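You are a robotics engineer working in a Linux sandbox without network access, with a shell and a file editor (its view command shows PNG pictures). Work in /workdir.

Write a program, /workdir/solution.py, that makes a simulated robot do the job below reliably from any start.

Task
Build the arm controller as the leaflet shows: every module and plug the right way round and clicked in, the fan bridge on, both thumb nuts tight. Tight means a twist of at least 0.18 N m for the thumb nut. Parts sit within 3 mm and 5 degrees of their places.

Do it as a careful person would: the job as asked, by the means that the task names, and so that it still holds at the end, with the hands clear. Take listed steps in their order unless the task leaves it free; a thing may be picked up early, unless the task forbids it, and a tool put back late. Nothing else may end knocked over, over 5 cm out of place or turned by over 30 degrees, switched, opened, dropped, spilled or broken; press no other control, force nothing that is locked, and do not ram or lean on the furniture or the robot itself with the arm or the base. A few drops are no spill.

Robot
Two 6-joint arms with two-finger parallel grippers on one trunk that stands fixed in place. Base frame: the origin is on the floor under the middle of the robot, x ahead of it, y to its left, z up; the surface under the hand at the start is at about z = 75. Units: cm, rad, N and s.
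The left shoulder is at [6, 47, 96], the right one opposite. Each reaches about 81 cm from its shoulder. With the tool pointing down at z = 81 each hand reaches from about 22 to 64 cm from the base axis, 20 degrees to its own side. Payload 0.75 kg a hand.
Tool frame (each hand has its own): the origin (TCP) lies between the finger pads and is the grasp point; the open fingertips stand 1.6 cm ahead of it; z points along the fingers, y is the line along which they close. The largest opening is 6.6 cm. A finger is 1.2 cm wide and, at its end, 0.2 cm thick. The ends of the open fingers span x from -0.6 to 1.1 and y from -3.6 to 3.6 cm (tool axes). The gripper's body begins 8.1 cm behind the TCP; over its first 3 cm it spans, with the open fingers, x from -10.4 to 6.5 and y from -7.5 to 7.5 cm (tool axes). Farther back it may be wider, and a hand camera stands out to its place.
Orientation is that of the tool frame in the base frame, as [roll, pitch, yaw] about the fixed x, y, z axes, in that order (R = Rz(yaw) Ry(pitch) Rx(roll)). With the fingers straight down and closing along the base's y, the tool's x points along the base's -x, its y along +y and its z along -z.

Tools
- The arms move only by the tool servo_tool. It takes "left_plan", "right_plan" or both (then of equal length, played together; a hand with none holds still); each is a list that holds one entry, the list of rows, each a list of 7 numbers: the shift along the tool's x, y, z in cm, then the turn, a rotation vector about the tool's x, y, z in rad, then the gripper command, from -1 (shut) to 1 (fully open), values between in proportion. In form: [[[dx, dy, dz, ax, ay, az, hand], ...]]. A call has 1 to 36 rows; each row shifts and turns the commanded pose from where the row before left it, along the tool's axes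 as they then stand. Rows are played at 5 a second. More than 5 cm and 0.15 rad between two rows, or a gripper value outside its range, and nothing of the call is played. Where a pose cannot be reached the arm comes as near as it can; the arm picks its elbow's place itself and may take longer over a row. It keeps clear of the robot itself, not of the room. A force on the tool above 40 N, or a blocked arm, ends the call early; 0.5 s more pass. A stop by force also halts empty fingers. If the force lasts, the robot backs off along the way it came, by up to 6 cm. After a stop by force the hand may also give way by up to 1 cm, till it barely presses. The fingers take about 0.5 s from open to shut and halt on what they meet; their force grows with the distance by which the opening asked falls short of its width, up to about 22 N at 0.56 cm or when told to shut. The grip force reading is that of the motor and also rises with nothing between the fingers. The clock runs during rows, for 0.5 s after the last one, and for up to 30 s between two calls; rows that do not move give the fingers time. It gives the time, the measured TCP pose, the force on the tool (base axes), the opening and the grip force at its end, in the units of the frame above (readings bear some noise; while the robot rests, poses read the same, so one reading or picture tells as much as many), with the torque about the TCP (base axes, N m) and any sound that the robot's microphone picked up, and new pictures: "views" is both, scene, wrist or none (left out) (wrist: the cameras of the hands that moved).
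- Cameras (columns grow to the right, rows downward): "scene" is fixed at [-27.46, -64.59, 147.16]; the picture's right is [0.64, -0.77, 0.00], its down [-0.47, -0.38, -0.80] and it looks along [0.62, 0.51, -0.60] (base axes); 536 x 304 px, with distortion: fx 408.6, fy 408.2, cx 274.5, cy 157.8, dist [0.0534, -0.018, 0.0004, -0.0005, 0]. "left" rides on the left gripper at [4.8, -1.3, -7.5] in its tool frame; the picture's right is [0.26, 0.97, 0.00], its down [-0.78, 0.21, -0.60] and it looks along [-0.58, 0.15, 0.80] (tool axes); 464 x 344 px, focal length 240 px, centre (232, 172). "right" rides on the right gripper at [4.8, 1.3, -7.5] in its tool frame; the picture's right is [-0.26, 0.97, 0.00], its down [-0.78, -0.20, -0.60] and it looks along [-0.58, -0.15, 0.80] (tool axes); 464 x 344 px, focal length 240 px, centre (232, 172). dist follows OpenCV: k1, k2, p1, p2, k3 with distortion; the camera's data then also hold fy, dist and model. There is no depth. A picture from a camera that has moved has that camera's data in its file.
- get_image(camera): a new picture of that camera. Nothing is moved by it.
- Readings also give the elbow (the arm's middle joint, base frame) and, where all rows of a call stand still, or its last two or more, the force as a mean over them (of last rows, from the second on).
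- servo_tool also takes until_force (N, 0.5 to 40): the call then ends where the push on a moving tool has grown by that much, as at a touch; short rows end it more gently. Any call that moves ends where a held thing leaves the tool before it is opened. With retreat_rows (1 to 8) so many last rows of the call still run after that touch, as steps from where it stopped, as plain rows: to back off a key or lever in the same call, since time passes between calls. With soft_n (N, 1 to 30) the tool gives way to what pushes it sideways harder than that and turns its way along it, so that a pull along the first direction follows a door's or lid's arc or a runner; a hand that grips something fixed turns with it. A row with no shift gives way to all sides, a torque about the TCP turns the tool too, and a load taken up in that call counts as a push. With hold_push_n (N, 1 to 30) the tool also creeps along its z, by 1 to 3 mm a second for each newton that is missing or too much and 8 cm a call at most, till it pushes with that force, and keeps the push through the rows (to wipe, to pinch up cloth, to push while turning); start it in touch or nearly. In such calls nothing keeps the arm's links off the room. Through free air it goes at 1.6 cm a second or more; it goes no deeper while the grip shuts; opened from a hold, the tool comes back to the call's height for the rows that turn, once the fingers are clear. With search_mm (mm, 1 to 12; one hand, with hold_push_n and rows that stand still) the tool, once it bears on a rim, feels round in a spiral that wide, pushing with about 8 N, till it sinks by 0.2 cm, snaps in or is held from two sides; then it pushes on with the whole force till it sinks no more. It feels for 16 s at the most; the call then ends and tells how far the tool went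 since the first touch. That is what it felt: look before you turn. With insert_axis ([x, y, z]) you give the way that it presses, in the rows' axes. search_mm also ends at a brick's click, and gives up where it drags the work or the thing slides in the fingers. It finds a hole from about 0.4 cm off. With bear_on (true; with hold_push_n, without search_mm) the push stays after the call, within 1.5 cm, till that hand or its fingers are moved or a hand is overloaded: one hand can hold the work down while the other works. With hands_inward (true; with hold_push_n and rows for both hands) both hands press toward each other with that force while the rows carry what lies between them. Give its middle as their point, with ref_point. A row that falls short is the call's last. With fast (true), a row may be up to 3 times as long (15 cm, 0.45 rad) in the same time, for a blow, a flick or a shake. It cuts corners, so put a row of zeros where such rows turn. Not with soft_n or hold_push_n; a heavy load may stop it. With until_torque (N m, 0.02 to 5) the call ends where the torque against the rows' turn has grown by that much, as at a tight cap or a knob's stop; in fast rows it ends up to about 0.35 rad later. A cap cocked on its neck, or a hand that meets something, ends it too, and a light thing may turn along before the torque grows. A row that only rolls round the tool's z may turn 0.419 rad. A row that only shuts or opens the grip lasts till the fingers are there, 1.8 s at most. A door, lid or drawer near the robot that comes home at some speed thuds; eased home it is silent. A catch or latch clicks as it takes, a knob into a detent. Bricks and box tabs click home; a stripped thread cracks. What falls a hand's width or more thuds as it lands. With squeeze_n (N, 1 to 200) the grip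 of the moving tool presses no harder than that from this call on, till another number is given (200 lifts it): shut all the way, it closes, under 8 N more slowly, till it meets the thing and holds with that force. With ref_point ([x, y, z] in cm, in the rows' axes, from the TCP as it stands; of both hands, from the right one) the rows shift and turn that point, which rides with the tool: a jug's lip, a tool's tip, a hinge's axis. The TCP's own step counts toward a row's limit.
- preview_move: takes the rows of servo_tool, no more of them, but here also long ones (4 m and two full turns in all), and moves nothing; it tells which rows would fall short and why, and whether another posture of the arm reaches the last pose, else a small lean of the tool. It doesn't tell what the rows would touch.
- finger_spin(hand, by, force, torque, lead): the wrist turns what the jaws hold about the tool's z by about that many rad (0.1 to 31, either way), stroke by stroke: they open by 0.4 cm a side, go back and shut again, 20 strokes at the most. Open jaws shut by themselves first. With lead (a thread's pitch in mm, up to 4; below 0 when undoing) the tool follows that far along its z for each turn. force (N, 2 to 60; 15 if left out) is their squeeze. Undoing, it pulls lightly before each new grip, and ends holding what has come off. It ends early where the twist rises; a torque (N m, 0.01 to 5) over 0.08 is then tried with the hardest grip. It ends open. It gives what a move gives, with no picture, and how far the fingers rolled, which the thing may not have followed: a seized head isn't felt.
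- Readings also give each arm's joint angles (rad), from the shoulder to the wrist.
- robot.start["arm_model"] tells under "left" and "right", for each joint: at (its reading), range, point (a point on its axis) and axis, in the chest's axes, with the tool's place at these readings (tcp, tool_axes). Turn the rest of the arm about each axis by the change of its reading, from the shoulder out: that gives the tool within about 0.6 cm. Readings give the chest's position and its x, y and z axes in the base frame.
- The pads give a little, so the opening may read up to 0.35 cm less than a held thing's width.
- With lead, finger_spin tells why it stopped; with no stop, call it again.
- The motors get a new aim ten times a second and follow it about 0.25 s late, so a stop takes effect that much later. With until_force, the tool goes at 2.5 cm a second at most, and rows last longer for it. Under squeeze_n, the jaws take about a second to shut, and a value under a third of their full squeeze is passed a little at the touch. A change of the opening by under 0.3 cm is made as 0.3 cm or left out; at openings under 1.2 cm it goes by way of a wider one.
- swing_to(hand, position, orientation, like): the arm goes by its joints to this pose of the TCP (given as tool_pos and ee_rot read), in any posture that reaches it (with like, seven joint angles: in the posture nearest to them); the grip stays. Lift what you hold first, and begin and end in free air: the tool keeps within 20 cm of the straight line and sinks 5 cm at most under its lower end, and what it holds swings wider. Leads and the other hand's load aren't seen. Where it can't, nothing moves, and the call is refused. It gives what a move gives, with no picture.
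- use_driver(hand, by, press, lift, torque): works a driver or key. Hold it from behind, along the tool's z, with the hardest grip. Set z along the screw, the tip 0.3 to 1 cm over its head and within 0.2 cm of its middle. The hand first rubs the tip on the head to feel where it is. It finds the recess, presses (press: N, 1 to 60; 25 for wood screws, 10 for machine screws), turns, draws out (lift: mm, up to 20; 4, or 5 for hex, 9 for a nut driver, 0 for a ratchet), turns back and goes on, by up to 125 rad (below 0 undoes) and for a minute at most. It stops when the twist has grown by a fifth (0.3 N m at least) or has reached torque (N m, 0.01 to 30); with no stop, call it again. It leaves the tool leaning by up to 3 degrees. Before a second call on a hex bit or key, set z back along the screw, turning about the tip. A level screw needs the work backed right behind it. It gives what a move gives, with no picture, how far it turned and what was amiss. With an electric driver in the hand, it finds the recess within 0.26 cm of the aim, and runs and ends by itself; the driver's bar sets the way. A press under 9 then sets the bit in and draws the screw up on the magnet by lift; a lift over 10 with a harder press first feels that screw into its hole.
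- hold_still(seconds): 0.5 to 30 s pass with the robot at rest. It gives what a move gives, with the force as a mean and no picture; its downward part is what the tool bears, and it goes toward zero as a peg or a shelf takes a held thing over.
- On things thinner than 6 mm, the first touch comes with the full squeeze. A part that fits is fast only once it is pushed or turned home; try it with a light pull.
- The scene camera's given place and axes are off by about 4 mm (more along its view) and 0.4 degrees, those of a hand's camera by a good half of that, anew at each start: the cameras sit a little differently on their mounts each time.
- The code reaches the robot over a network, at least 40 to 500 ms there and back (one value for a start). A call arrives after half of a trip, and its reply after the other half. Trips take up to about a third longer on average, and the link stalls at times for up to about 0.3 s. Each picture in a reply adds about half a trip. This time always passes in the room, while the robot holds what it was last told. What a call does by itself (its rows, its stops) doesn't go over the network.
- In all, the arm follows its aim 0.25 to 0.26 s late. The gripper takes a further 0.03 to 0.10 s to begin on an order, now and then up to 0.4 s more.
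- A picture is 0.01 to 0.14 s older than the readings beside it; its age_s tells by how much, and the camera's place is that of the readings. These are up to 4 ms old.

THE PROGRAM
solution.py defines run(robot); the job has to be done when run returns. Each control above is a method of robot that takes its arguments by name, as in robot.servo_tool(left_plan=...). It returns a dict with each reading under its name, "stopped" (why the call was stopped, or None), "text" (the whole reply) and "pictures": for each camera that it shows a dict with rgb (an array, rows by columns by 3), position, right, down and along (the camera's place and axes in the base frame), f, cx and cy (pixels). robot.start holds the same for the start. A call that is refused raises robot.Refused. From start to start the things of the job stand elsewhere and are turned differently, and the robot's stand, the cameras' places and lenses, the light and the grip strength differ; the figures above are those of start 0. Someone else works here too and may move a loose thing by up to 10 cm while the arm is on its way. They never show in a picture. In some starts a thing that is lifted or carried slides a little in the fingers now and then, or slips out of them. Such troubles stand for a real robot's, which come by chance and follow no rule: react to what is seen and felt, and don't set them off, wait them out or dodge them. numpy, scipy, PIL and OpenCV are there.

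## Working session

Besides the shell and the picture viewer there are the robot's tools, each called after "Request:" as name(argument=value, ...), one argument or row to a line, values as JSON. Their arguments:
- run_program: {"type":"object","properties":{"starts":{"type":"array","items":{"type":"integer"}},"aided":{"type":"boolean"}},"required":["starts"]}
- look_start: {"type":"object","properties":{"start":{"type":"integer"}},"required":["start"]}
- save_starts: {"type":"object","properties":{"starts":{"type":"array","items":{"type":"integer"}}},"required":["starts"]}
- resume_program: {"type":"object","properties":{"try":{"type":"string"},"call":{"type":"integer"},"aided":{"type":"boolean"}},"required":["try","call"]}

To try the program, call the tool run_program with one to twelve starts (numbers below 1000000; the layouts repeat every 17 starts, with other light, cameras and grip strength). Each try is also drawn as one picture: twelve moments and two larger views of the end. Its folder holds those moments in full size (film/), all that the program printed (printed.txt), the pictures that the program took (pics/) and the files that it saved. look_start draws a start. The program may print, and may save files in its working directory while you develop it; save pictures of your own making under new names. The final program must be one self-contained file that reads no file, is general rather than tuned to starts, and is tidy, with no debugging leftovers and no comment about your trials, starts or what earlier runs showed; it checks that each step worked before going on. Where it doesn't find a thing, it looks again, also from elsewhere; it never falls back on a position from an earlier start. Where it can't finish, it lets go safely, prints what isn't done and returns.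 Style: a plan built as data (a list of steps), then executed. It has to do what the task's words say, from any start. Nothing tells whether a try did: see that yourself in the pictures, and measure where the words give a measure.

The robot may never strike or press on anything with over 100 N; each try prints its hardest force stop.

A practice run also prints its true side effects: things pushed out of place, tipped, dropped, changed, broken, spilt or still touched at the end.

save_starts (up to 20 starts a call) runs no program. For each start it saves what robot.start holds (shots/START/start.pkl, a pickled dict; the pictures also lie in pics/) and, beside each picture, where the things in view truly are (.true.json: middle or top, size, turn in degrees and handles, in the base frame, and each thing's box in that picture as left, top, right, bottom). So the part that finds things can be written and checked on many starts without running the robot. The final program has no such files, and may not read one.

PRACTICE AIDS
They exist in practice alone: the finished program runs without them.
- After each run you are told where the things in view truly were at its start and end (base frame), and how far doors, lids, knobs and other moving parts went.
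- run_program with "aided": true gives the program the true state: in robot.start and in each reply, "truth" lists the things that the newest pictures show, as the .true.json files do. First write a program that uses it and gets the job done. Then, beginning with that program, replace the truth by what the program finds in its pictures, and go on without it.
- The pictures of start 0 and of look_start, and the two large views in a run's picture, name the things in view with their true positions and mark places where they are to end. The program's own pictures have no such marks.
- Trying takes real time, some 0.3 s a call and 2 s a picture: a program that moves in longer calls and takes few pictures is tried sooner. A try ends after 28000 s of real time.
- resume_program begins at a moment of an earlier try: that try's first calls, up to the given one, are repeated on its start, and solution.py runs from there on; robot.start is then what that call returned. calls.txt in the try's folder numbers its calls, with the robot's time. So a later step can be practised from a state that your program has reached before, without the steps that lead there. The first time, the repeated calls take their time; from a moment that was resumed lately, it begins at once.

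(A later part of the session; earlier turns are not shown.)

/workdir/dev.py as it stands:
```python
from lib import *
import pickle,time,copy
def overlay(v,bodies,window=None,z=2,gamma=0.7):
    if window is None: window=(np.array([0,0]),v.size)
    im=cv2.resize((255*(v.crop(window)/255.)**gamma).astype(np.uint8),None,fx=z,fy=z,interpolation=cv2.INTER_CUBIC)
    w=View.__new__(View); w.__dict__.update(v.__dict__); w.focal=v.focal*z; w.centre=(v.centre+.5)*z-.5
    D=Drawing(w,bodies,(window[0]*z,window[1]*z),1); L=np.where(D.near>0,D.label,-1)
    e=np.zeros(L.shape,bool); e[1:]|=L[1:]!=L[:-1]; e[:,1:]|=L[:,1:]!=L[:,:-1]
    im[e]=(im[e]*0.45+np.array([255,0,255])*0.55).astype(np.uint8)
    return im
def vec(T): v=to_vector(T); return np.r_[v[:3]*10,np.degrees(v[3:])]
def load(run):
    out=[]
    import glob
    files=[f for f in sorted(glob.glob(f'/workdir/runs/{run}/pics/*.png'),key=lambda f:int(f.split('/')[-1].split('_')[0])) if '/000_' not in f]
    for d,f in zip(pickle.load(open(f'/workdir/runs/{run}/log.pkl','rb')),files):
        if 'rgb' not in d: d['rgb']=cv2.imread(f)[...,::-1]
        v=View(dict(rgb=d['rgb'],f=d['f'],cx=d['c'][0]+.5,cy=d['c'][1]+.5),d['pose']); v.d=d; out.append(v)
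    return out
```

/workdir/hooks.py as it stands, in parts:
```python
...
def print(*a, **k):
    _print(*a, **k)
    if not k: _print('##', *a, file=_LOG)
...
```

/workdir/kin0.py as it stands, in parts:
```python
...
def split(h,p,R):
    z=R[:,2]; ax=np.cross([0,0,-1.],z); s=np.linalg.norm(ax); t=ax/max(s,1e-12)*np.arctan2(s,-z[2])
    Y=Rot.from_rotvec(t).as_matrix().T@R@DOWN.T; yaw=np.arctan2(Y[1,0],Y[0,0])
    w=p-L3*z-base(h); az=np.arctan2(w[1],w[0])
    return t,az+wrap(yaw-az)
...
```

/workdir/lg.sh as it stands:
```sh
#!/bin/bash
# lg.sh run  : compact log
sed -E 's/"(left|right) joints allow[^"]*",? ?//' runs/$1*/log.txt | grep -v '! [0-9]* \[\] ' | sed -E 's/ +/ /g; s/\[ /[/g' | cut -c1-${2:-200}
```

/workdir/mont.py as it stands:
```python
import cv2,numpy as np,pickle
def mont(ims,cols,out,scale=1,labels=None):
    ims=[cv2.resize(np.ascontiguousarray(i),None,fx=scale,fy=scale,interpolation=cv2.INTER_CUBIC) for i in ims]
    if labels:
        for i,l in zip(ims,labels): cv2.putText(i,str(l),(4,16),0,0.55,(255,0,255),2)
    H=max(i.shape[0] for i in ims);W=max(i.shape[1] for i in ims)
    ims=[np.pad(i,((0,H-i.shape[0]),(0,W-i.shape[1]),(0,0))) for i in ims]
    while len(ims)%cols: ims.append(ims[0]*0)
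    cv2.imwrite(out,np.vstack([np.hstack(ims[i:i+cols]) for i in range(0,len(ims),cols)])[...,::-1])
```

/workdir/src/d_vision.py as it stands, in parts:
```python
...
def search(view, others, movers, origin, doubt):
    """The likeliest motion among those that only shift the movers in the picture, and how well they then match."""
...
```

```bash
cd /workdir; cat ov.py | head -40; export OMP_NUM_THREADS=1; python3 ov.py 029_start5 hand 3 39 40 41 47 48 51
```

```text
# ov.py run look name[,name] ... : overlays of looks round a thing
from dev import *
from mont import mont
import sys,glob
run=glob.glob(f'/workdir/runs/{sys.argv[1]}*')[0].split('/')[-1]
V=load(run); SH={k.name:k.shape for k in KIT}; SH['board']=board_shape(); SH['tray']=tray_shape()
def bodies(v): return [Body(SH[n],p) for n,p in v.d['things'] if p is not None]+[Body(FINGERS[s],v.d['tool']@shift(y=s*v.d['w']/2)) for s in (-1,1)]
if __name__=='__main__':
    ims=[];lab=[]; mode=sys.argv[2]; z=int(sys.argv[3])
    for a in sys.argv[4:]:
        v=V[int(a)]
        w=None if mode=='full' else (np.array([150,100]),np.array([330,270])) if mode=='hand' else tuple(np.array(list(map(int,mode.split(',')))).reshape(2,2))
        ims+= [overlay(v,[],w,z),overlay(v,bodies(v),w,z)]; lab+=[a,a]
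    mont(ims,2 if mode=='full' else 4,'v/a.png',1,lab)
```

View /workdir/v/a.png

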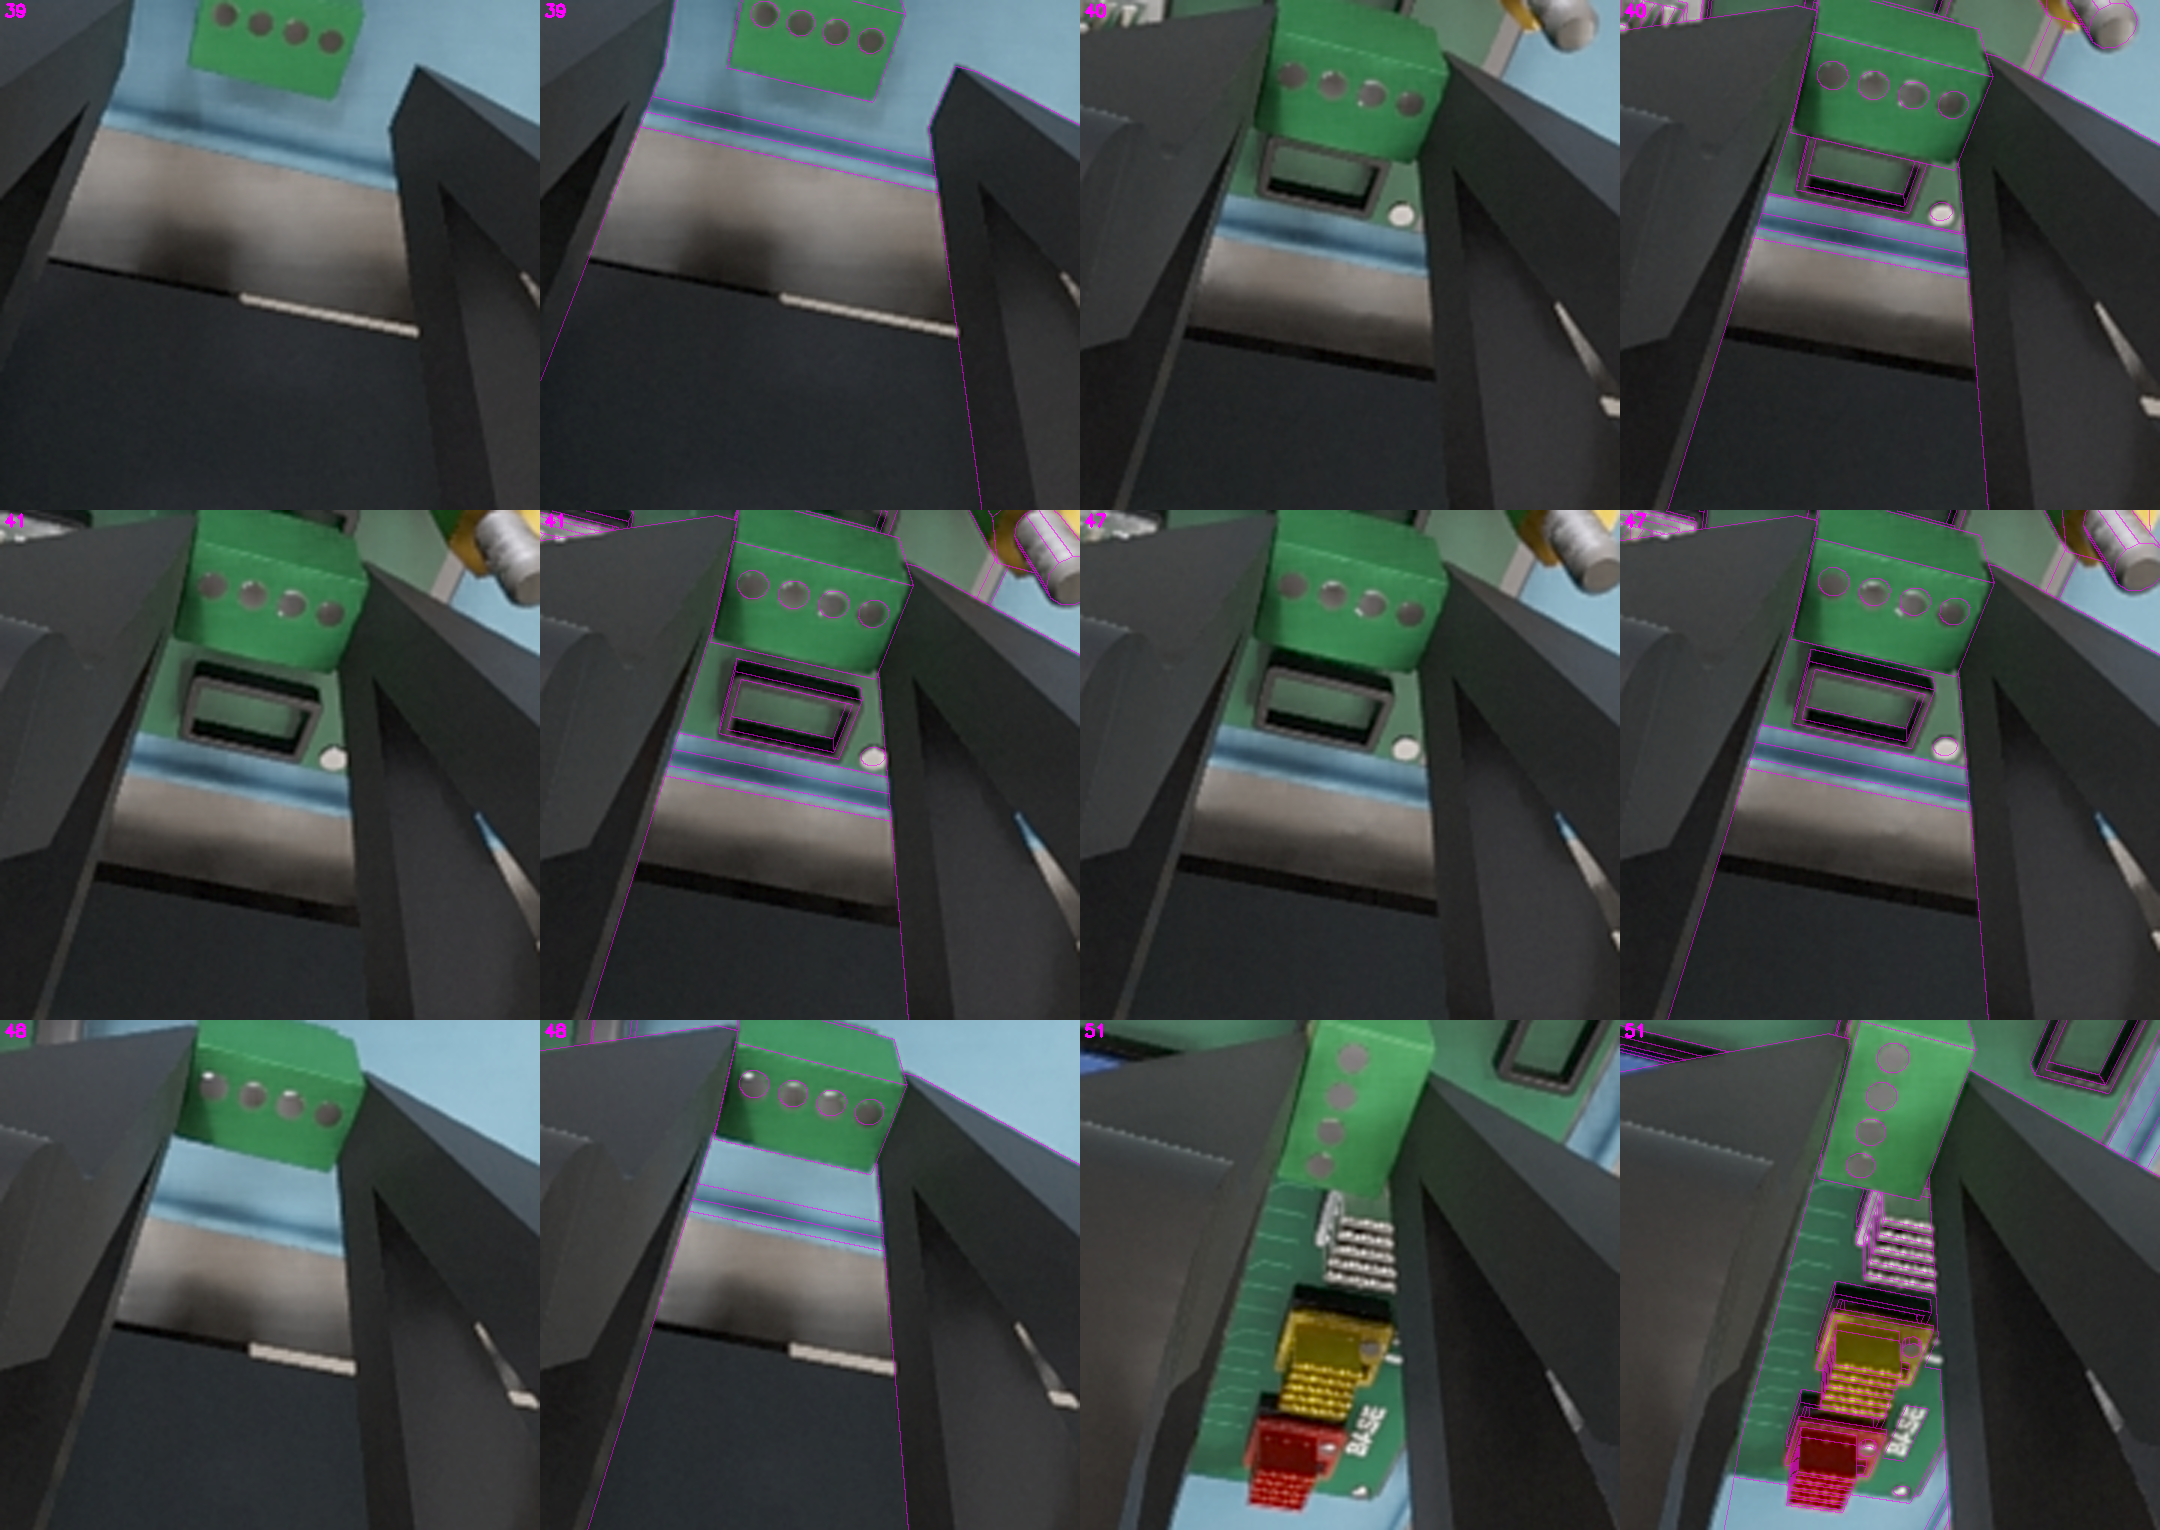

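```bash
cd /workdir; python3 - <<'E'
import re,glob,collections
for d in sorted(glob.glob('runs/029_start*'),key=lambda s:int(s.split('start')[1])):
    L=open(d+'/log.txt').read().split('\n'); out=[]; name=''; last=None; hand=None
    for i,l in enumerate(L):
        if l.startswith('pick'): name=l.split()[1][:4]; hand=None
        if 'in hand' in l:
            m=re.findall(r'(\d\.\d\d) \[([^\]]*)\]',l.split('|')[1]); hand=[(float(a),[float(x) for x in b.split()]) for a,b in m]
        if 'ease' in l and 'steps' in l and hand:
            left=float(re.search(r'left (-?[\d.]+)',l).group(1)); nxt=' '.join(L[i+1:i+3])
            tag='c' if 'click' in nxt or 'snap' in nxt else 'n' if 'NO CLICK' in nxt else '-'
            out.append('%s%s %.2f(%.1f,%.1f)'%(name,tag,left,hand[0][1][0],hand[1][1][1])); hand=None
    print(d[-7:],' '.join(out))
E
```

```text
_start0 procc 0.06(-0.3,-0.7) reguc 0.04(-0.1,-1.1) rela- -0.08(0.0,0.0) relac 0.02(-0.2,-2.0) redc 0.05(0.2,-0.4) yellc 0.02(-0.0,-0.4) whitc -0.05(-0.4,-1.5) termc 0.10(-0.2,0.0) termc 0.17(0.3,-0.8) fan- 0.00(-0.7,0.0) thum- 0.18(-0.2,1.1) thumn -0.03(-0.0,-1.3) thumn 0.10(0.3,-1.8)
_start1 proc- 0.42(0.1,0.4) procc 0.13(0.2,-0.4) reguc 0.20(-0.2,0.9) rela- 0.03(0.2,-1.3) relac 0.21(0.3,1.1) redc -0.02(0.3,-1.6) yellc 0.08(0.2,-1.2) whitc 0.38(-0.2,-2.4) termc 0.10(-0.3,-1.7) termc 0.14(-1.1,-0.8) fan- -0.02(-0.4,0.2) thum- 0.07(-0.3,0.7) thumn 0.08(-0.0,-0.2) thum- 0.16(-0.2,-0.1) thumn 0.11(0.2,-1.5)
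_start3 procc 0.12(-0.2,-0.8) reguc 0.13(-0.3,0.2) rela- -0.08(0.1,0.2) relac 0.08(-0.2,-1.4) redn 0.27(-0.4,-3.1) yellc -0.00(-0.2,-2.3) whitc 0.22(-0.3,-3.8) term- 0.52(-0.0,-2.1) termc 0.40(-0.0,-2.2) termc 0.24(0.5,-0.2) fan- 1.34(0.2,-0.2) fan- 0.12(0.1,-0.4) thum- 0.09(0.1,-0.4) thum- 0.37(0.2,-2.2) thum- 0.30(0.1,-2.6) thum- 0.25(-0.0,-2.7) thumn -0.06(-0.0,-2.5) thumn 0.14(-0.2,-2.7)
_start5 procc 0.05(0.1,-0.2) reguc 0.11(0.0,0.7) relac 0.21(0.3,0.2) redc -0.10(0.0,-1.4) yellc 0.01(0.1,-1.2) whitc 0.35(0.1,-2.7) term- 0.44(0.7,0.4) term- 0.44(0.8,0.7) term- 0.82(0.9,0.5) term- 0.46(1.0,0.7) term- 0.12(1.4,4.9) termc 0.18(-0.2,-0.8) termc 0.18(-0.2,-1.5) fan- 0.21(-0.5,-0.1) thum- 0.15(-0.8,0.0) thumn 0.05(-0.1,-1.8) thumn 0.13(-0.2,-0.7)
_start6 procc 0.12(-0.0,0.2) regu- 0.68(0.6,1.6) regu- 0.71(0.6,1.7) reguc 0.27(0.6,0.5) relac 0.09(-0.4,-1.0) redc -0.03(0.2,-0.5) yellc 0.04(-0.4,-1.4) whitc 0.09(-0.0,-2.2) termc 0.17(-0.3,-0.6) termc 0.08(-0.2,-1.2) fan- 1.07(0.1,0.0) thumn 0.11(0.5,0.2) thumn 0.19(-0.3,-1.1)
_start7 procc 0.13(-0.3,-0.1) reguc 0.09(-0.2,0.1) relac -0.03(0.4,-2.0) redc -0.01(0.0,-1.2) yellc 0.11(0.1,-0.9) whitc 0.39(-0.2,-1.7) termc 0.10(-0.5,-2.0) termc 0.10(-0.3,-2.0) fan- 1.39(0.1,-0.3) fan- 0.06(0.0,-0.2) thumn 0.10(0.2,-1.3) thum- 0.04(-0.8,-1.3) thumn 0.12(0.1,-2.5)
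_start8 procc 0.11(-0.0,0.6) reguc 0.17(-0.1,0.9) rela- -0.28(-0.3,-2.9) relac 0.14(-0.0,0.1) redc -0.05(-0.0,-1.9) yellc 0.04(-0.1,-1.4) whitc -0.02(-0.2,-1.6) termc 0.17(-0.1,-0.9) termn 0.25(-0.1,-3.4) fan- 0.02(-0.3,0.1) thum- 0.11(-0.3,0.3) thumn 0.02(0.1,-1.4) thumn 0.04(0.1,-2.6)
_start9 procc 0.08(0.2,0.1) reguc 0.12(0.2,0.5) relac 0.16(-0.0,-0.6) redc 0.15(0.7,-0.3) yellc 0.05(-0.3,-2.2) whitc 0.37(-0.3,-2.8) termc 0.17(-0.6,-1.2) termc 0.18(-0.1,-0.5) fan- 0.04(0.3,-0.3) thumn 0.15(-0.2,-0.5) thumn 0.12(-0.1,-0.7)
start12 procc 0.11(0.1,-0.4) regu- 0.49(-0.1,-0.4) reguc 0.10(-0.2,0.1) rela- -0.13(-0.2,-0.3) relac 0.11(-0.3,0.4) redc -0.12(-0.1,-2.3) yellc 0.40(-0.2,-1.2) whitc -0.05(-0.1,-1.2) termc 0.14(-0.1,-0.1) term- 0.59(0.5,0.5) termc 0.19(0.5,0.2) fan- 0.06(0.1,-0.6) thum- 0.33(-0.2,0.6) thumn 0.02(-0.1,-1.6) thumn 0.09(0.2,-1.4)
start13 proc- 0.49(0.3,-0.7) procc 0.10(0.3,-0.8) reguc 0.06(-0.2,0.2) relac 0.17(-0.1,0.3) redc -0.16(-0.2,-3.5) yellc 0.03(-0.1,-2.4) whitc -0.04(0.3,-2.5) termc 0.11(-0.4,-1.7) termc 0.14(0.1,-0.9) fan- 0.08(-0.1,-0.1) thum- 0.25(0.1,0.4) thum- 0.24(0.2,0.9) thum- 0.24(0.4,1.2) thum- 0.67(0.4,1.3) thum- 0.24(0.3,1.6) thumn 0.09(-0.3,-1.4) thumn 0.19(0.2,-0.1)
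```

```bash
cd /workdir; show(){ echo "--- $1"; ./lg.sh 029_start$1 140 | grep -B$3 -A$4 -m1 -E "$2" | grep -vE 'withdraw|route'; }; show 1 'left 0.42' 13 7; show 3 'left 0.52' 11 7; show 3 'left 1.34' 7 6; show 3 'left 0.37' 11 16; show 6 'left 0.68' 12 11; show 12 'left 0.49' 7 6;  show 12 'left 0.59' 7 6; show 13 'left 0.49' 7 6; show 7 'left 1.39' 7 6
```

```text
--- 1
pick processor left across [1. -0. 0.] tilt -0.00 at [51.78 28.79 75.4 ] call 11
 look 7 left board 0.75 [-0.3 0.5 -0.3 -0. -0.2 0.1] sd [0.9 0.5 0.7]
 follow processor 0.77 1.00 [-1. -0.6 0. 0. 0. -0.1]
 look 8 left board 0.70 [-0.1 0.7 -0.1 -0. -0.1 0.1] sd [1. 0.4 0.7]
 follow processor 0.72 1.00 [-0.2 -0.1 -0.1 0. 0. 0.2]
 ease 8 steps, left -0.03 [-0. -0.2] F [-4.9 1.8 0.5]
 holds w 1.89 [0. 0.1 0.3 -0.3 0. -0. ]
 carried 13 rows, top 9.8 off [6. -1. 17.]
 look 9 left board 0.73 [0.5 0.1 -0.1 0.1 0. 0.1] sd [0.1 0.2 0.2]
 in hand [0.2 0.3 0.4 -0.4 -0.1 -0. ] | 0.74 [0.2 -0.1 -0.1] 0.75 [0.3 -0.3 -0. ] 0.74 [0.3 -0.2 -0.1]
 look 10 left board 0.73 [0. 0.2 -0.6 -0.1 0. -0. ] sd [0.1 0.1 0.1]
 in hand [0.1 0.1 0.2 -0.6 -0.1 -0.2] | 0.76 [0.1 0.1 -0.3] 0.76 [-0. 0.4 -0.5] 0.76 [-0.1 0.5 -0.9]
 ease 8 steps, left 0.42 [0.5 -0.3] F [-6.1 4.4 10. ]
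 look 11 left board 0.72 [0.2 -0.1 0.3 0.1 0.1 0. ] sd [0.1 0.2 0.1]
 in hand [0.2 0.3 0.5 -0.4 -0. -0.1] | 0.78 [0.2 -0.1 -0.1] 0.78 [0.4 -0.5 0. ] 0.78 [0.4 -0.4 -0. ]
 look 12 left board 0.73 [-0.2 0.1 0.2 0.1 0. 0. ] sd [0.1 0.1 0.1]
 in hand [0.2 0.3 0.4 -0.5 -0.1 -0.1] | 0.76 [0.2 -0.1 -0.2] 0.77 [0.3 -0.4 -0.1] 0.76 [0.2 -0.2 -0.2]
 ease 10 steps, left 0.13 [-0.2 0.1] F [-2. 2.1 7.9]
 ! 67 ['heard: snap'] F [3.03 -2.78 19.62] T 0.01
--- 3
 follow terminal plug 0.81 1.00 [1.6 -1.3 0.1 0. -0. 0.3]
 look 46 left board 0.74 [-1.3 0.4 0.2 -0.1 0.1 0. ] sd [0.3 0.2 0.5]
 follow terminal plug 0.87 1.00 [-0.2 0.3 0.2 -0. -0. -0.3]
 ease 9 steps, left -0.04 [0.4 -0.8] F [-0.4 1.2 1.1]
 holds w 1.28 [-0. 0.7 0.4 -0.2 0. 0. ]
 carried 9 rows, top 9.8 off [3. -3. 10.]
 look 47 left board 0.65 [0.6 -0.1 -0.8 0.2 0.5 -0.1] sd [0.1 0.1 0.1]
 in hand [-0.3 0.7 0.6 -0.3 -0.2 0.1] | 0.77 [-0. -0.2 0.1] 0.80 [0.9 -2.1 0.1] 0.80 [0.9 -1.8 1. ]
 look 48 left board 0.64 [0.4 0.2 -0.2 0.1 0.4 -0.1] sd [0.1 0.1 0.1]
 in hand [-0.3 0.8 0.6 -0.2 -0.2 0.1] | 0.78 [-0. -0.2 0. ] 0.81 [1. -2.1 0.1] 0.81 [1.1 -2.1 0.9]
 ease 16 steps, left 0.52 [0.1 -0.3] F [4. -4.5 8.6]
 look 49 left board 0.64 [0.2 0.2 -0.1 0.1 0.4 -0.1] sd [0.1 0.1 0.1]
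 in hand [-0.3 0.8 0.6 -0.2 -0.2 0.1] | 0.80 [-0. -0.2 0.1] 0.82 [0.9 -2.1 0.2] 0.83 [1. -1.9 1.1]
 look 50 left board 0.64 [-0.1 0.2 -0. 0. 0.2 0. ] sd [0.1 0.1 0.1]
 in hand [-0.2 0.8 0.6 -0.2 -0.2 0.2] | 0.77 [-0. -0.2 0. ] 0.79 [1. -2.2 0.2] 0.79 [1.2 -2.1 1.3]
 ease 8 steps, left 0.40 [0.5 0.3] F [-4.8 8.9 8.3]
 ! 449 ['heard: snap'] F [0.74 -1.67 18.98] T 0.02
--- 3
 holds w 3.88 [-0.3 0. -0.4 -0. 0.2 0. ]
 carried 10 rows, top 9.7 off [2. -1. 5.]
 look 59 left board 0.81 [0.1 -0.8 0.4 -0.5 0.2 0. ] sd [0.2 0.1 0.2]
 in hand [-0.3 0.2 -0.3 0.4 0.1 0. ] | 0.74 [0.1 -0.1 -0.2] 0.74 [0.1 -0.1 -0.2] 0.73 [0.1 -0.1 -0.4]
 look 60 left board 0.80 [-0.2 -0.2 0.3 -0.4 0.3 -0. ] sd [0.2 0.1 0.2]
 in hand [-0.4 0.2 -0.3 0.4 0.2 0. ] | 0.75 [0.2 -0.2 -0. ] 0.75 [0.2 -0.2 -0. ] 0.75 [0.2 -0.2 -0.1]
 ease 5 steps, left 1.34 [1.1 -0.3] F [-0.1 -1.7 8.8]
 look 61 left board 0.81 [-0. -0.4 -0.1 -0.5 0.2 0. ] sd [0.2 0.1 0.2]
 in hand [-0.3 0.3 -0.1 0.9 0.1 -0. ] | 0.74 [0.1 -0.3 -0.1] 0.74 [0.1 -0.4 -0.2] 0.74 [0.1 -0.4 -0.3]
 look 62 left board 0.80 [-0.1 0.3 -0.1 -0.4 0.3 -0.1] sd [0.2 0.1 0.2]
 in hand [-0.4 0.3 -0.1 0.9 0.1 -0. ] | 0.75 [0.1 -0.3 -0.1] 0.75 [0.1 -0.4 -0.1] 0.75 [0.1 -0.4 -0.1]
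 ease 14 steps, left 0.12 [0.3 -0.3] F [-1.8 2.8 10.9]
--- 3
 follow thumb nut 0.67 1.00 [0.9 -0.8 0.2 0. -0. -1.2]
 look 68 left board 0.47 [0.4 0.6 0.6 -0.1 -0.3 0.1] sd [0.1 0.2 0.3]
 follow thumb nut 0.61 1.00 [0.2 0.2 0.4 0. -0. -1.1]
 ease 6 steps, left 0.01 [-0.6 0.4] F [-3.1 7.7 0.9]
 holds w 2.44 [0.7 0. -0.1 0. -0.4 -0. ]
 carried 18 rows, top 9.5 off [-1. -2. 3.]
 look 69 left board 0.84 [-0.8 -0.1 -1.6 0.1 0. -0.1] sd [0.2 0.1 0.2]
 in hand [0.5 0.3 0.3 -0.1 -0.8 0.1] | 0.73 [0.2 -0.3 -0.4] 0.79 [1.3 -2.1 -0.1] 0.79 [1.1 -1.9 -0.6]
 look 70 left board 0.84 [-0.6 0.2 -0.7 0. -0.1 -0.1] sd [0.2 0.1 0.2]
 in hand [0.5 0.2 0.3 -0.1 -0.8 0.1] | 0.72 [0.2 -0.3 -0.4] 0.79 [1.3 -2.2 -0.1] 0.79 [1.2 -2. -0.5]
 ease 9 steps, left 0.37 [0.9 -0.7] F [-3.5 4.3 8.5]
 look 71 left board 0.84 [-0.4 0.2 -0.6 0. -0. -0.1] sd [0.2 0.1 0.2]
 in hand [0.6 0.3 0.2 -0.1 -0.8 0.1] | 0.70 [0.1 -0.3 -0.3] 0.79 [1.6 -2.7 -0.4] 0.80 [1.1 -2.1 -2.1]
 look 72 left board 0.84 [-0.1 -0.2 -0.4 0. -0.1 -0.1] sd [0.2 0.1 0.2]
 in hand [0.6 0.3 0.2 -0.1 -0.8 0.1] | 0.70 [0.1 -0.3 -0.3] 0.79 [1.5 -2.6 -0.4] 0.80 [1. -2. -2.3]
 ease 8 steps, left 0.30 [0.5 -0.8] F [-0.6 -0.8 9.6]
 look 73 left board 0.85 [-0.1 0.1 -0.3 -0. -0. 0. ] sd [0.2 0.1 0.2]
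 in hand [0.7 0.4 0.2 -0.1 -0.7 0. ] | 0.70 [-0. -0.2 -0.3] 0.73 [1.4 -2.5 -0.5] 0.78 [0.9 -2. -3.7]
 look 74 left board 0.84 [-0.1 0.1 -0.5 0. -0. -0. ] sd [0.2 0.1 0.2]
 in hand [0.7 0.4 0.2 -0. -0.8 0.1] | 0.68 [-0. -0.2 -0.3] 0.72 [1.6 -2.7 -0.6] 0.78 [0.6 -1.6 -4.7]
 ease 16 steps, left 0.25 [0.1 -0.6] F [-0.3 -0.2 8.5]
 look 75 left board 0.84 [0. -0.2 0.1 -0. -0.1 0. ] sd [0.2 0.1 0.2]
 in hand [0.7 0.4 0.2 -0. -0.8 0.1] | 0.68 [-0. -0.2 -0.3] 0.71 [1.5 -2.7 -0.5] 0.77 [0.7 -1.8 -4.5]
 look 76 left board 0.84 [0.1 0. -0.1 -0. -0.1 -0. ] sd [0.2 0.1 0.2]
--- 6
 look 13 left board 0.77 [-0.1 -0.9 0.3 -0. 0. -0. ] sd [0.6 0.5 0.8]
 follow regulator 0.75 1.00 [-1.5 0.5 0.3 0. 0. -0.7]
 look 14 left board 0.73 [-0.1 -0.4 0.2 -0. -0. -0.1] sd [0.8 0.4 0.7]
 follow regulator 0.70 0.99 [-0. -0.3 0.5 0. 0. 0. ]
 ease 4 steps, left -0.01 [-1.5 1.1] F [-4.4 4.1 0.8]
 holds w 1.28 [-0. -1.2 0.1 -0.6 0. 0. ]
 carried 12 rows, top 6.5 off [2. -2. -0.]
 look 15 left board 0.67 [0.1 -0.2 -0.2 -0.2 0.4 -0. ] sd [0.1 0.1 0.1]
 in hand [0.4 -1.6 -0.2 -0.1 0.2 0.6] | 0.69 [0.5 0.2 -0.5] 0.70 [0.1 1.5 -0.6] 0.77 [-0.4 0.3 -5.9]
 look 16 left board 0.63 [-0.1 -0.2 -0. -0.3 0.4 -0. ] sd [0.1 0.1 0.1]
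 in hand [0.3 -1.7 -0.2 -0.1 0.3 0.5] | 0.72 [0.6 0.2 -0.4] 0.71 [0.2 1.6 -0.4] 0.76 [-0.4 0.6 -5.2]
 ease 8 steps, left 0.68 [0.5 0. ] F [-3.2 4.8 11.9]
 look 17 left board 0.67 [0. -0.2 -0.1 -0.2 0.2 0. ] sd [0.1 0.1 0.1]
 in hand [0.3 -1.7 -0.2 -0.1 0.3 0.5] | 0.68 [0.5 0.3 -0.4] 0.69 [0. 1.7 -0.6] 0.76 [-0.5 0.3 -6. ]
 look 18 left board 0.66 [0.1 -0.1 -0.1 -0.2 0.3 0. ] sd [0.1 0.1 0.1]
 in hand [0.4 -1.7 -0.2 -0.2 0.2 0.4] | 0.65 [0.6 0.2 -0.4] 0.65 [0.2 1.7 -0.4] 0.71 [-0.6 0.6 -6.2]
 ease 8 steps, left 0.71 [-0.2 0.2] F [-5.7 5.1 10.3]
 look 19 left board 0.68 [0. -0. -0.1 -0.2 0.2 -0.1] sd [0.1 0.1 0.1]
 in hand [0.4 -1.7 -0.1 -0.2 0.2 0.6] | 0.68 [0.6 0.2 -0.4] 0.69 [0.5 0.7 -0.6] 0.74 [-0.4 0.6 -5.4]
 look 20 left board 0.64 [0.4 0. 0.1 -0.1 0.2 -0. ] sd [0.1 0.1 0.1]
 in hand [0.4 -1.7 -0.1 -0.1 0.3 0.5] | 0.71 [0.6 0.2 -0.5] 0.72 [0.4 0.5 -0.8] 0.75 [-0.3 0.2 -5.6]
--- 12
 holds w 2.09 [-0. 0.4 2.3 0.2 -0. -0. ]
 carried 12 rows, top 6.5 off [2. -1. 1.]
 look 17 right board 0.72 [-1.4 -0.3 -0. -0.2 -0.1 0.2] sd [0.1 0.1 0.1]
 in hand [0.2 0.7 2.3 0.3 0.1 0. ] | 0.62 [-0.2 0.1 -0.2] 0.63 [-0.5 0.6 -0.3] 0.66 [-0.5 -0.3 -2.3]
 look 18 right board 0.70 [-0.9 0.1 0.1 -0.2 -0.1 0. ] sd [0.1 0.1 0.1]
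 in hand [0.1 0.5 2.4 0.3 0.2 -0.2] | 0.63 [-0.1 -0.1 -0.1] 0.64 [0. -0.4 -0.3] 0.65 [-0.2 -1.1 -2.5]
 ease 14 steps, left 0.49 [0.9 0.4] F [1.3 0.3 8.9]
 look 19 right board 0.73 [-0.6 -0.1 -0. -0.1 -0.1 0.1] sd [0.1 0.1 0.1]
 in hand [0.1 0.7 2.3 0.3 0.2 -0.4] | 0.66 [-0.2 0. -0.2] 0.67 [-0.3 0.2 -0.4] 0.69 [-0.5 0. -1.4]
 look 20 right board 0.71 [-0.1 -0.1 -0.4 -0.2 -0. 0. ] sd [0.1 0.1 0.1]
 in hand [0.1 0.6 2.3 0.2 0.2 -0.3] | 0.63 [-0.2 0. -0.1] 0.64 [-0.3 0.1 -0.2] 0.68 [-0.4 -0.8 -2.3]
 ease 19 steps, left 0.10 [0.2 0.3] F [-6.2 -6.7 7.9]
--- 12
 holds w 1.28 [0. 0. -0. 0.9 -0. 0. ]
 carried 12 rows, top 6.5 off [4. 3. 15.]
 look 52 right board 0.63 [-0.1 0.6 -0.4 0.2 0.3 0.1] sd [0.1 0.1 0.1]
 in hand [-0.1 -0.5 -0.1 0.9 -0. -0.1] | 0.83 [0.5 0.1 -0. ] 0.83 [0.5 0.3 0.1] 0.83 [0.5 0.3 0.5]
 look 53 right board 0.63 [0.1 0.3 0. 0.1 0.2 0.1] sd [0.1 0.1 0.1]
 in hand [-0.1 -0.5 -0.1 0.9 0. -0.1] | 0.80 [0.5 0.1 -0. ] 0.80 [0.4 0.5 0.1] 0.81 [0.4 0.4 0.2]
 ease 2 steps, left 0.59 [0.9 0.3] F [3.2 5.8 7.4]
 look 54 right board 0.64 [0.1 0. 0.3 0.1 0.2 0. ] sd [0.1 0.1 0.1]
 in hand [-0.1 -0.5 -0.1 0.9 -0.1 -0. ] | 0.80 [0.5 0.1 -0. ] 0.80 [0.4 0.4 0.1] 0.80 [0.5 0.5 0.5]
 look 55 right board 0.63 [-0.1 0.1 -0. 0.2 0.2 0. ] sd [0.1 0.1 0.1]
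 in hand [-0.1 -0.5 -0.1 0.9 -0.1 -0.1] | 0.82 [0.5 0.1 -0. ] 0.82 [0.5 0.2 0.1] 0.82 [0.5 0.2 0.4]
 ease 12 steps, left 0.19 [0.7 0.1] F [0.5 1.6 8.1]
--- 13
 holds w 1.87 [0. 0. -0.2 -0.1 0. 0. ]
 carried 13 rows, top 9.9 off [6. -1. 11.]
 look 9 left board 0.70 [0.5 -0.6 -0.4 -0.3 0.1 0. ] sd [0.1 0.1 0.1]
 in hand [0.2 0.3 0. -0.1 -0.3 -0.1] | 0.72 [0.3 -0.2 -0. ] 0.73 [0.6 -0.8 0.2] 0.73 [0.6 -0.9 0.3]
 look 10 left board 0.70 [0.4 -0.3 -0.4 -0.2 0.1 0. ] sd [0.1 0.1 0.1]
 in hand [0.1 0.3 -0. -0.2 -0.3 -0.1] | 0.76 [0.3 -0.2 -0.2] 0.76 [0.5 -0.7 -0.1] 0.76 [0.5 -0.7 -0.2]
 ease 24 steps, left 0.49 [0.7 -0.7] F [-1.2 0.3 7.9]
 look 11 left board 0.71 [0.2 -0.1 -0.1 -0.1 0.1 -0. ] sd [0.1 0.1 0.1]
 in hand [0.2 0.4 0.1 -0.1 -0.3 -0.1] | 0.75 [0.4 -0.3 0. ] 0.76 [0.7 -1. 0.4] 0.77 [0.8 -1.1 0.6]
 look 12 left board 0.69 [0.2 -0.3 -0.1 -0.1 0.1 0. ] sd [0.1 0.1 0.1]
 in hand [0.2 0.3 -0. -0.2 -0.3 -0.2] | 0.75 [0.3 -0.2 -0.1] 0.76 [0.6 -0.8 0.1] 0.76 [0.6 -0.9 0.1]
 ease 29 steps, left 0.10 [0.7 -0.3] F [-5.7 6.5 8.2]
--- 7
 holds w 3.88 [1.3 0. 0.3 -0. 0.4 0. ]
 carried 10 rows, top 9.7 off [5. -1. 5.]
 look 50 left board 0.81 [-0.2 -0.4 0.1 -0.2 -0.1 -0.1] sd [0.2 0.1 0.2]
 in hand [1.3 0.4 0.5 0.3 0.1 0. ] | 0.71 [0. -0.2 -0.3] 0.71 [0. -0.2 -0.4] 0.72 [-0. -0.2 -0.5]
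 look 51 left board 0.80 [-0.4 -0.2 0. -0.2 0.2 0.1] sd [0.2 0.1 0.2]
 in hand [1.2 0.3 0.6 0.3 0.3 0. ] | 0.74 [0.1 -0.2 -0.1] 0.74 [0.1 -0.3 -0.1] 0.74 [0.1 -0.3 -0.2]
 ease 5 steps, left 1.39 [0.9 -1.2] F [2.2 -3.8 7.6]
 look 52 left board 0.78 [0.2 -0.1 0.4 -0.2 0. -0.1] sd [0.2 0.1 0.2]
 in hand [1.3 0.3 0.6 0.4 0.2 -0. ] | 0.70 [0. -0.2 -0.2] 0.70 [0. -0.3 -0.2] 0.70 [0. -0.2 -0.4]
 look 53 left board 0.79 [-0.3 0.3 0. -0.2 0.1 0.1] sd [0.2 0.1 0.2]
 in hand [1.3 0.4 0.6 0.4 0.1 -0. ] | 0.72 [0. -0.2 -0.3] 0.72 [0. -0.2 -0.3] 0.72 [0. -0.2 -0.5]
 ease 15 steps, left 0.06 [0.6 -0.7] F [-2. 2.5 7.8]
```

```bash
cd /workdir; grep -n -E 'DOUBT *=|DOUBTS' old/src_028/*.py; grep -n -A14 'def look_in_hand' old/src_028/*.py | cut -d: -f2- | cut -c1-200; python3 - <<'E'
import re,glob,collections
for d in sorted(glob.glob('runs/028_start*'),key=lambda s:int(s.split('start')[1])):
    L=open(d+'/log.txt').read().split('\n'); out=[]; name=''; last=None; hand=None
    for i,l in enumerate(L):
        if l.startswith('pick'): name=l.split()[1][:4]; hand=None
        if 'in hand' in l: hand=1
        if 'ease' in l and 'steps' in l and hand:
            left=float(re.search(r'left (-?[\d.]+)',l).group(1)); nxt=' '.join(L[i+1:i+3])
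            tag='c' if 'click' in nxt or 'snap' in nxt else 'n' if 'NO CLICK' in nxt else '-'
            out.append('%s%s %.2f'%(name,tag,left)); hand=None
    print(d[-7:],' '.join(out))
E
```

```text
old/src_028/f_arm.py:7:FAULT_DOUBT = spreads(*[0.025] * 6, 0.01, 0.01, 0.15, 0.15, 0.5, *[0.08] * 3, *[0.005] * 3)
old/src_028/g_bench.py:7:LYING_DOUBT = spreads(0.35, 0.35, 0.05, 0.003, 0.003, 0.12)
old/src_028/i_steps.py:5:GRASP_DOUBT, SLIDE_DOUBT = spreads(0.06, 0.05, 0.04, 0.012, 0.01, 0.02), spreads(0.3, 0.08, 0.3, 0.02, 0.15, 0.03)
54:def look_in_hand(bench, arm):
old/src_028/i_steps.py-55-    """Learn where the hand is and how its load sits in it. Returns whether the board was seen."""
old/src_028/i_steps.py-56-    view, part = bench.look(arm), arm.load
old/src_028/i_steps.py-57-    body, tip = Body(part.shape, arm.pose @ part.grasped), arm.pose @ shift(*FINGERTIP)
old/src_028/i_steps.py-58-    firm, loose = (locate(view, bench.bodies(arm, [part]), [body], tip, doubt) for doubt in (GRASP_DOUBT, SLIDE_DOUBT))
old/src_028/i_steps.py-59-    slid = loose.agreement > firm.agreement + 0.1
old/src_028/i_steps.py-60-    _p('    firm %.2f' % firm.agreement, _vec(inverse(tip) @ firm.motion @ tip), 'loose %.2f' % loose.agreement, _vec(inverse(tip) @ loose.motion @ tip), 'SLID' * slid)
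old/src_028/i_steps.py-61-    part.put((loose if slid else firm).motion @ body.pose, arm)

old/src_028/i_steps.py-63-        part.grasped = part.local
old/src_028/i_steps.py-64-    return view.shows_board
old/src_028/i_steps.py-65-
old/src_028/i_steps.py-66-

old/src_028/i_steps.py-68-    """Open the jaws and, to leave the part, lift the fingers clear of it."""
_start0 procc 0.09 reguc 0.04 rela- -0.07 relac 0.08 redc 0.07 yell- 0.46 yellc 0.00 whitc 0.37 termc 0.15 termc 0.12 fan- -0.01 thum- 0.04 thumn -0.07 thumn 0.14
_start1 procc 0.07 regu- 0.12 reguc 0.07 rela- 0.05 rela- 0.03 relac 0.15 redc -0.03 yellc 0.05 whitc -0.03 termc 0.09 termc 0.13 fan- -0.03 thum- 0.01 thumn 0.10 thum- -0.05 thumn -0.09
_start3 procc 0.14 regu- 0.45 reguc 0.16 rela- -0.11 relac 0.06 redc -0.16 yellc 0.05 whitc 0.31 termc 0.04 termc 0.24 fan- 0.10 thum- 0.04 thumn 0.06 thumn 0.15
_start5 procc 0.06 reguc 0.12 rela- 0.88 rela- 0.79 rela- 0.73 rela- 0.84 rela- 0.71 rela- 0.91 rela- 0.31 relac 0.08 redc -0.06 yell- 0.41 yellc -0.05 whitc 0.04 termc 0.13 termc 0.15 fan- 0.23 thumn 0.07 thum- -0.03
_start7 procc 0.15 reguc 0.13 relac 0.05 redc 0.37 yellc 0.14 whitc 0.02 termc 0.08 termc 0.09 fan- 0.04 thumn 0.05 thum- 0.06 thumn 0.05
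_start9 procc 0.11 reguc 0.16 rela- -0.06 relac 0.09 redc -0.13 yellc 0.31 whitc -0.08 term- 0.60 termc 0.25 termc 0.21 fan- 0.12 thumn 0.16 thumn 0.21
start10 procc 0.16 reguc 0.10 relac 0.10 redc -0.07 yellc 0.04 whitc -0.01 termc 0.15 termc 0.04 fan- -0.04 thumn 0.08 thum- 1.35 thum- 1.35 thum- 1.35 thum- 1.36 thum- 1.35 thum- 1.35 thum- 0.02 thum- 1.31 thum- 1.63 thum- 1.53 thum- 0.62 thum- 1.38 thum- 1.38 thum- 1.37 thum- 1.40 thum- 1.33 thum- 1.42 thum- 0.08
start12 procc 0.03 reguc 0.05 rela- -0.15 relac 0.10 redc -0.06 yellc -0.00 whitc -0.12 termc 0.12 termc 0.16 fan- -0.00 thum- 0.05 thumn -0.02 thumn 0.00
```

```bash
cd /workdir; for s in 5 13; do echo "--- $s"; ./lg.sh 029_start$s 150 | grep -B4 -A7 'slipped' | grep -vE 'withdraw|route'; done; grep -c . /dev/null; grep -hE 'LOST|hunches|TURNED|LIES|HOOK|pop|crack|thud' runs/029_*/log.txt | cut -c1-200
```

```text
--- 5
 roll -2.03 -> -1.97 T 0.100 F [-1.2 -1.4 -2.3] w 2.45 moved [-0.7 -0.6 -0.3]
 roll -1.97 -> -1.93 T 0.090 F [-2.7 -1.8 -0.4] w 2.41 moved [-0.6 -0.4 0.1]
 wring 0.248
 ! 893 ['stopped in row 11 (left hand): the held thing left the tool; the commanded pose is now the measured one'] F [-1.7 2.1 6.3] T 0.04
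## setback: the thumb nut slipped out of the fingers
pick thumb nut left across [-1. 0. 0.] tilt 0.00 at [28.79 17.13 80.57] call 895
 look 86 left board 0.80 [-0.3 -0.5 -0.4 0.3 -0. 0. ] sd [0.2 0.1 0.2]
 follow thumb nut 0.68 1.00 [0.1 -0.1 0.1 0. 0. -0. ]
 look 87 left board 0.79 [-0. -0.3 -1. 0.3 0. 0. ] sd [0.1 0.1 0.2]
 follow thumb nut 0.69 1.00 [0. -0.1 0.1 -0. -0. 0.2]
 ease 11 steps, left -0.07 [0.8 -0.4] F [1.3 -1.6 1.3]
 holds w 2.48 [-0. 0.3 0.7 -0.6 0. -0. ]
--
 roll -2.02 -> -1.99 T 0.310 F [0.4 -2.2 0.5] w 2.45 moved [0.3 -0.1 0. ]
 roll -1.97 -> -1.94 T 0.260 F [1.5 0.1 3.3] w 2.47 moved [0.3 -0.1 -0.1]
 wring 0.220
 ! 1170 ['stopped in row 14 (right hand): the held thing left the tool; the commanded pose is now the measured one'] F [0.5 0.6 3.2] T -0.01
## setback: the thumb nut slipped out of the fingers
pick thumb nut right across [0.7 -0.7 0. ] tilt 0.00 at [27.8 1.58 80.6 ] call 1173
 look 102 right board 0.43 [2.8 2.8 -1. 0.5 0.2 -0.4] sd [0.2 0.1 0.2]
 follow thumb nut 0.68 1.00 [3.9 6.4 -0.1 -0. -0. 0.2]
 look 103 right board 0.23 [1.1 0. -0.6 -0.2 0.2 0.4] sd [0.1 0.1 0.1]
 follow thumb nut 0.60 1.00 [-0.4 0.2 0. 0. -0. 0.9]
 ease 8 steps, left 0.03 [-1.5 -0.2] F [-3. -5.7 0.2]
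 holds w 2.47 [0.8 0.8 -0.3 -0.1 0.1 0. ]
--- 13
 roll -2.03 -> -1.97 T 0.200 F [-0.4 -2. -0.2] w 2.38 moved [-0.2 -0.5 0.1]
 roll -1.97 -> -1.93 T 0.200 F [-1.9 -1.5 1.8] w 2.32 moved [-0.7 -0.6 -0. ]
 wring 0.242
 ! 878 ['stopped in row 7 (left hand): the held thing left the tool; the commanded pose is now the measured one'] F [-0.8 -0.5 0.4] T 0.08
## setback: the thumb nut slipped out of the fingers
pick thumb nut left across [-1. 0. 0.] tilt -0.00 at [32.44 17.81 80.6 ] call 880
 look 105 left board 0.80 [-0.4 -0.9 -0.3 0.2 -0.1 0.3] sd [0.2 0.1 0.2]
 follow thumb nut 0.72 1.00 [0.1 -0.1 0.1 0. 0. -1.3]
 look 106 left board 0.77 [-0.3 -0.5 -0.2 0.2 -0.2 0.1] sd [0.1 0.1 0.2]
 follow thumb nut 0.71 1.00 [0. -0.2 -0. 0. 0. -1.6]
 ease 7 steps, left 0.01 [0.8 -0.1] F [0.5 0.2 1. ]
 holds w 2.43 [-0. 0. -0.1 0. 0. 0. ]
0
    follow regulator -0.03 0.89 LOST
  LIES OTHERWISE
    follow relay -0.68 1.00 LOST
    follow thumb nut -0.13 1.00 LOST
  LIES OTHERWISE
    follow terminal plug -0.10 1.00 LOST
    follow thumb nut -0.36 1.00 LOST
    hunches [('thumb nut', np.float32(0.54), [34.8, -3.8, 76.1]), ('thumb nut', np.float32(0.54), [34.8, -3.8, 76.1])]
  LIES OTHERWISE
    follow terminal plug 0.08 1.00 LOST
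    hunches [('processor', np.float32(0.47), [18.4, -3.9, 84.1])]
    follow terminal plug 0.32 0.96 LOST
  LIES OTHERWISE
    follow fan bridge 0.18 0.93 LOST
    hunches [('fan bridge', np.float32(0.47), [42.5, 9.9, 76.4])]
  LIES OTHERWISE
    hunches [('terminal plug', np.float32(0.71), [27.0, 10.5, 76.5]), ('yellow driver', np.float32(0.68), [34.1, -8.1, 76.5]), ('terminal plug', np.float32(0.65), [27.0, 6.9, 76.5])]
    hunches [('terminal plug', np.float32(0.66), [23.1, 7.4, 76.5]), ('thumb nut', np.float32(0.61), [30.3, -4.1, 76.1]), ('terminal plug', np.float32(0.48), [22.6, 2.1, 76.5])]
    follow thumb nut -0.57 1.00 LOST
    hunches [('white driver', np.float32(0.62), [20.1, -12.2, 77.1]), ('terminal plug', np.float32(0.46), [23.5, 1.5, 78.2])]
  LIES OTHERWISE
    hunches [('white driver', np.float32(0.65), [34.6, 33.4, 76.5])]
    hunches [('terminal plug', np.float32(0.61), [28.6, 18.5, 76.5]), ('red driver', np.float32(0.47), [34.9, 33.8, 76.5]), ('terminal plug', np.float32(0.46), [27.9, 28.4, 76.5])]
    hunches [('terminal plug', np.float32(0.56), [28.5, 21.7, 76.5])]
    hunches [('red driver', np.float32(0.57), [35.4, 29.9, 76.5]), ('terminal plug', np.float32(0.48), [28.6, 23.5, 76.5])]
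    hunches [('thumb nut', np.float32(0.57), [37.4, 2.9, 76.1])]
    hunches [('red driver', np.float32(0.56), [39.1, 23.8, 76.5]), ('terminal plug', np.float32(0.54), [32.5, 12.2, 76.5])]
    follow relay -0.44 1.00 LOST
    follow thumb nut -0.18 1.00 LOST
  LIES OTHERWISE
    follow terminal plug 0.31 1.00 LOST
  LIES OTHERWISE
    follow terminal plug 0.02 1.00 LOST
    hunches [('terminal plug', np.float32(0.5), [29.8, 1.1, 76.5])]
  LIES OTHERWISE
```

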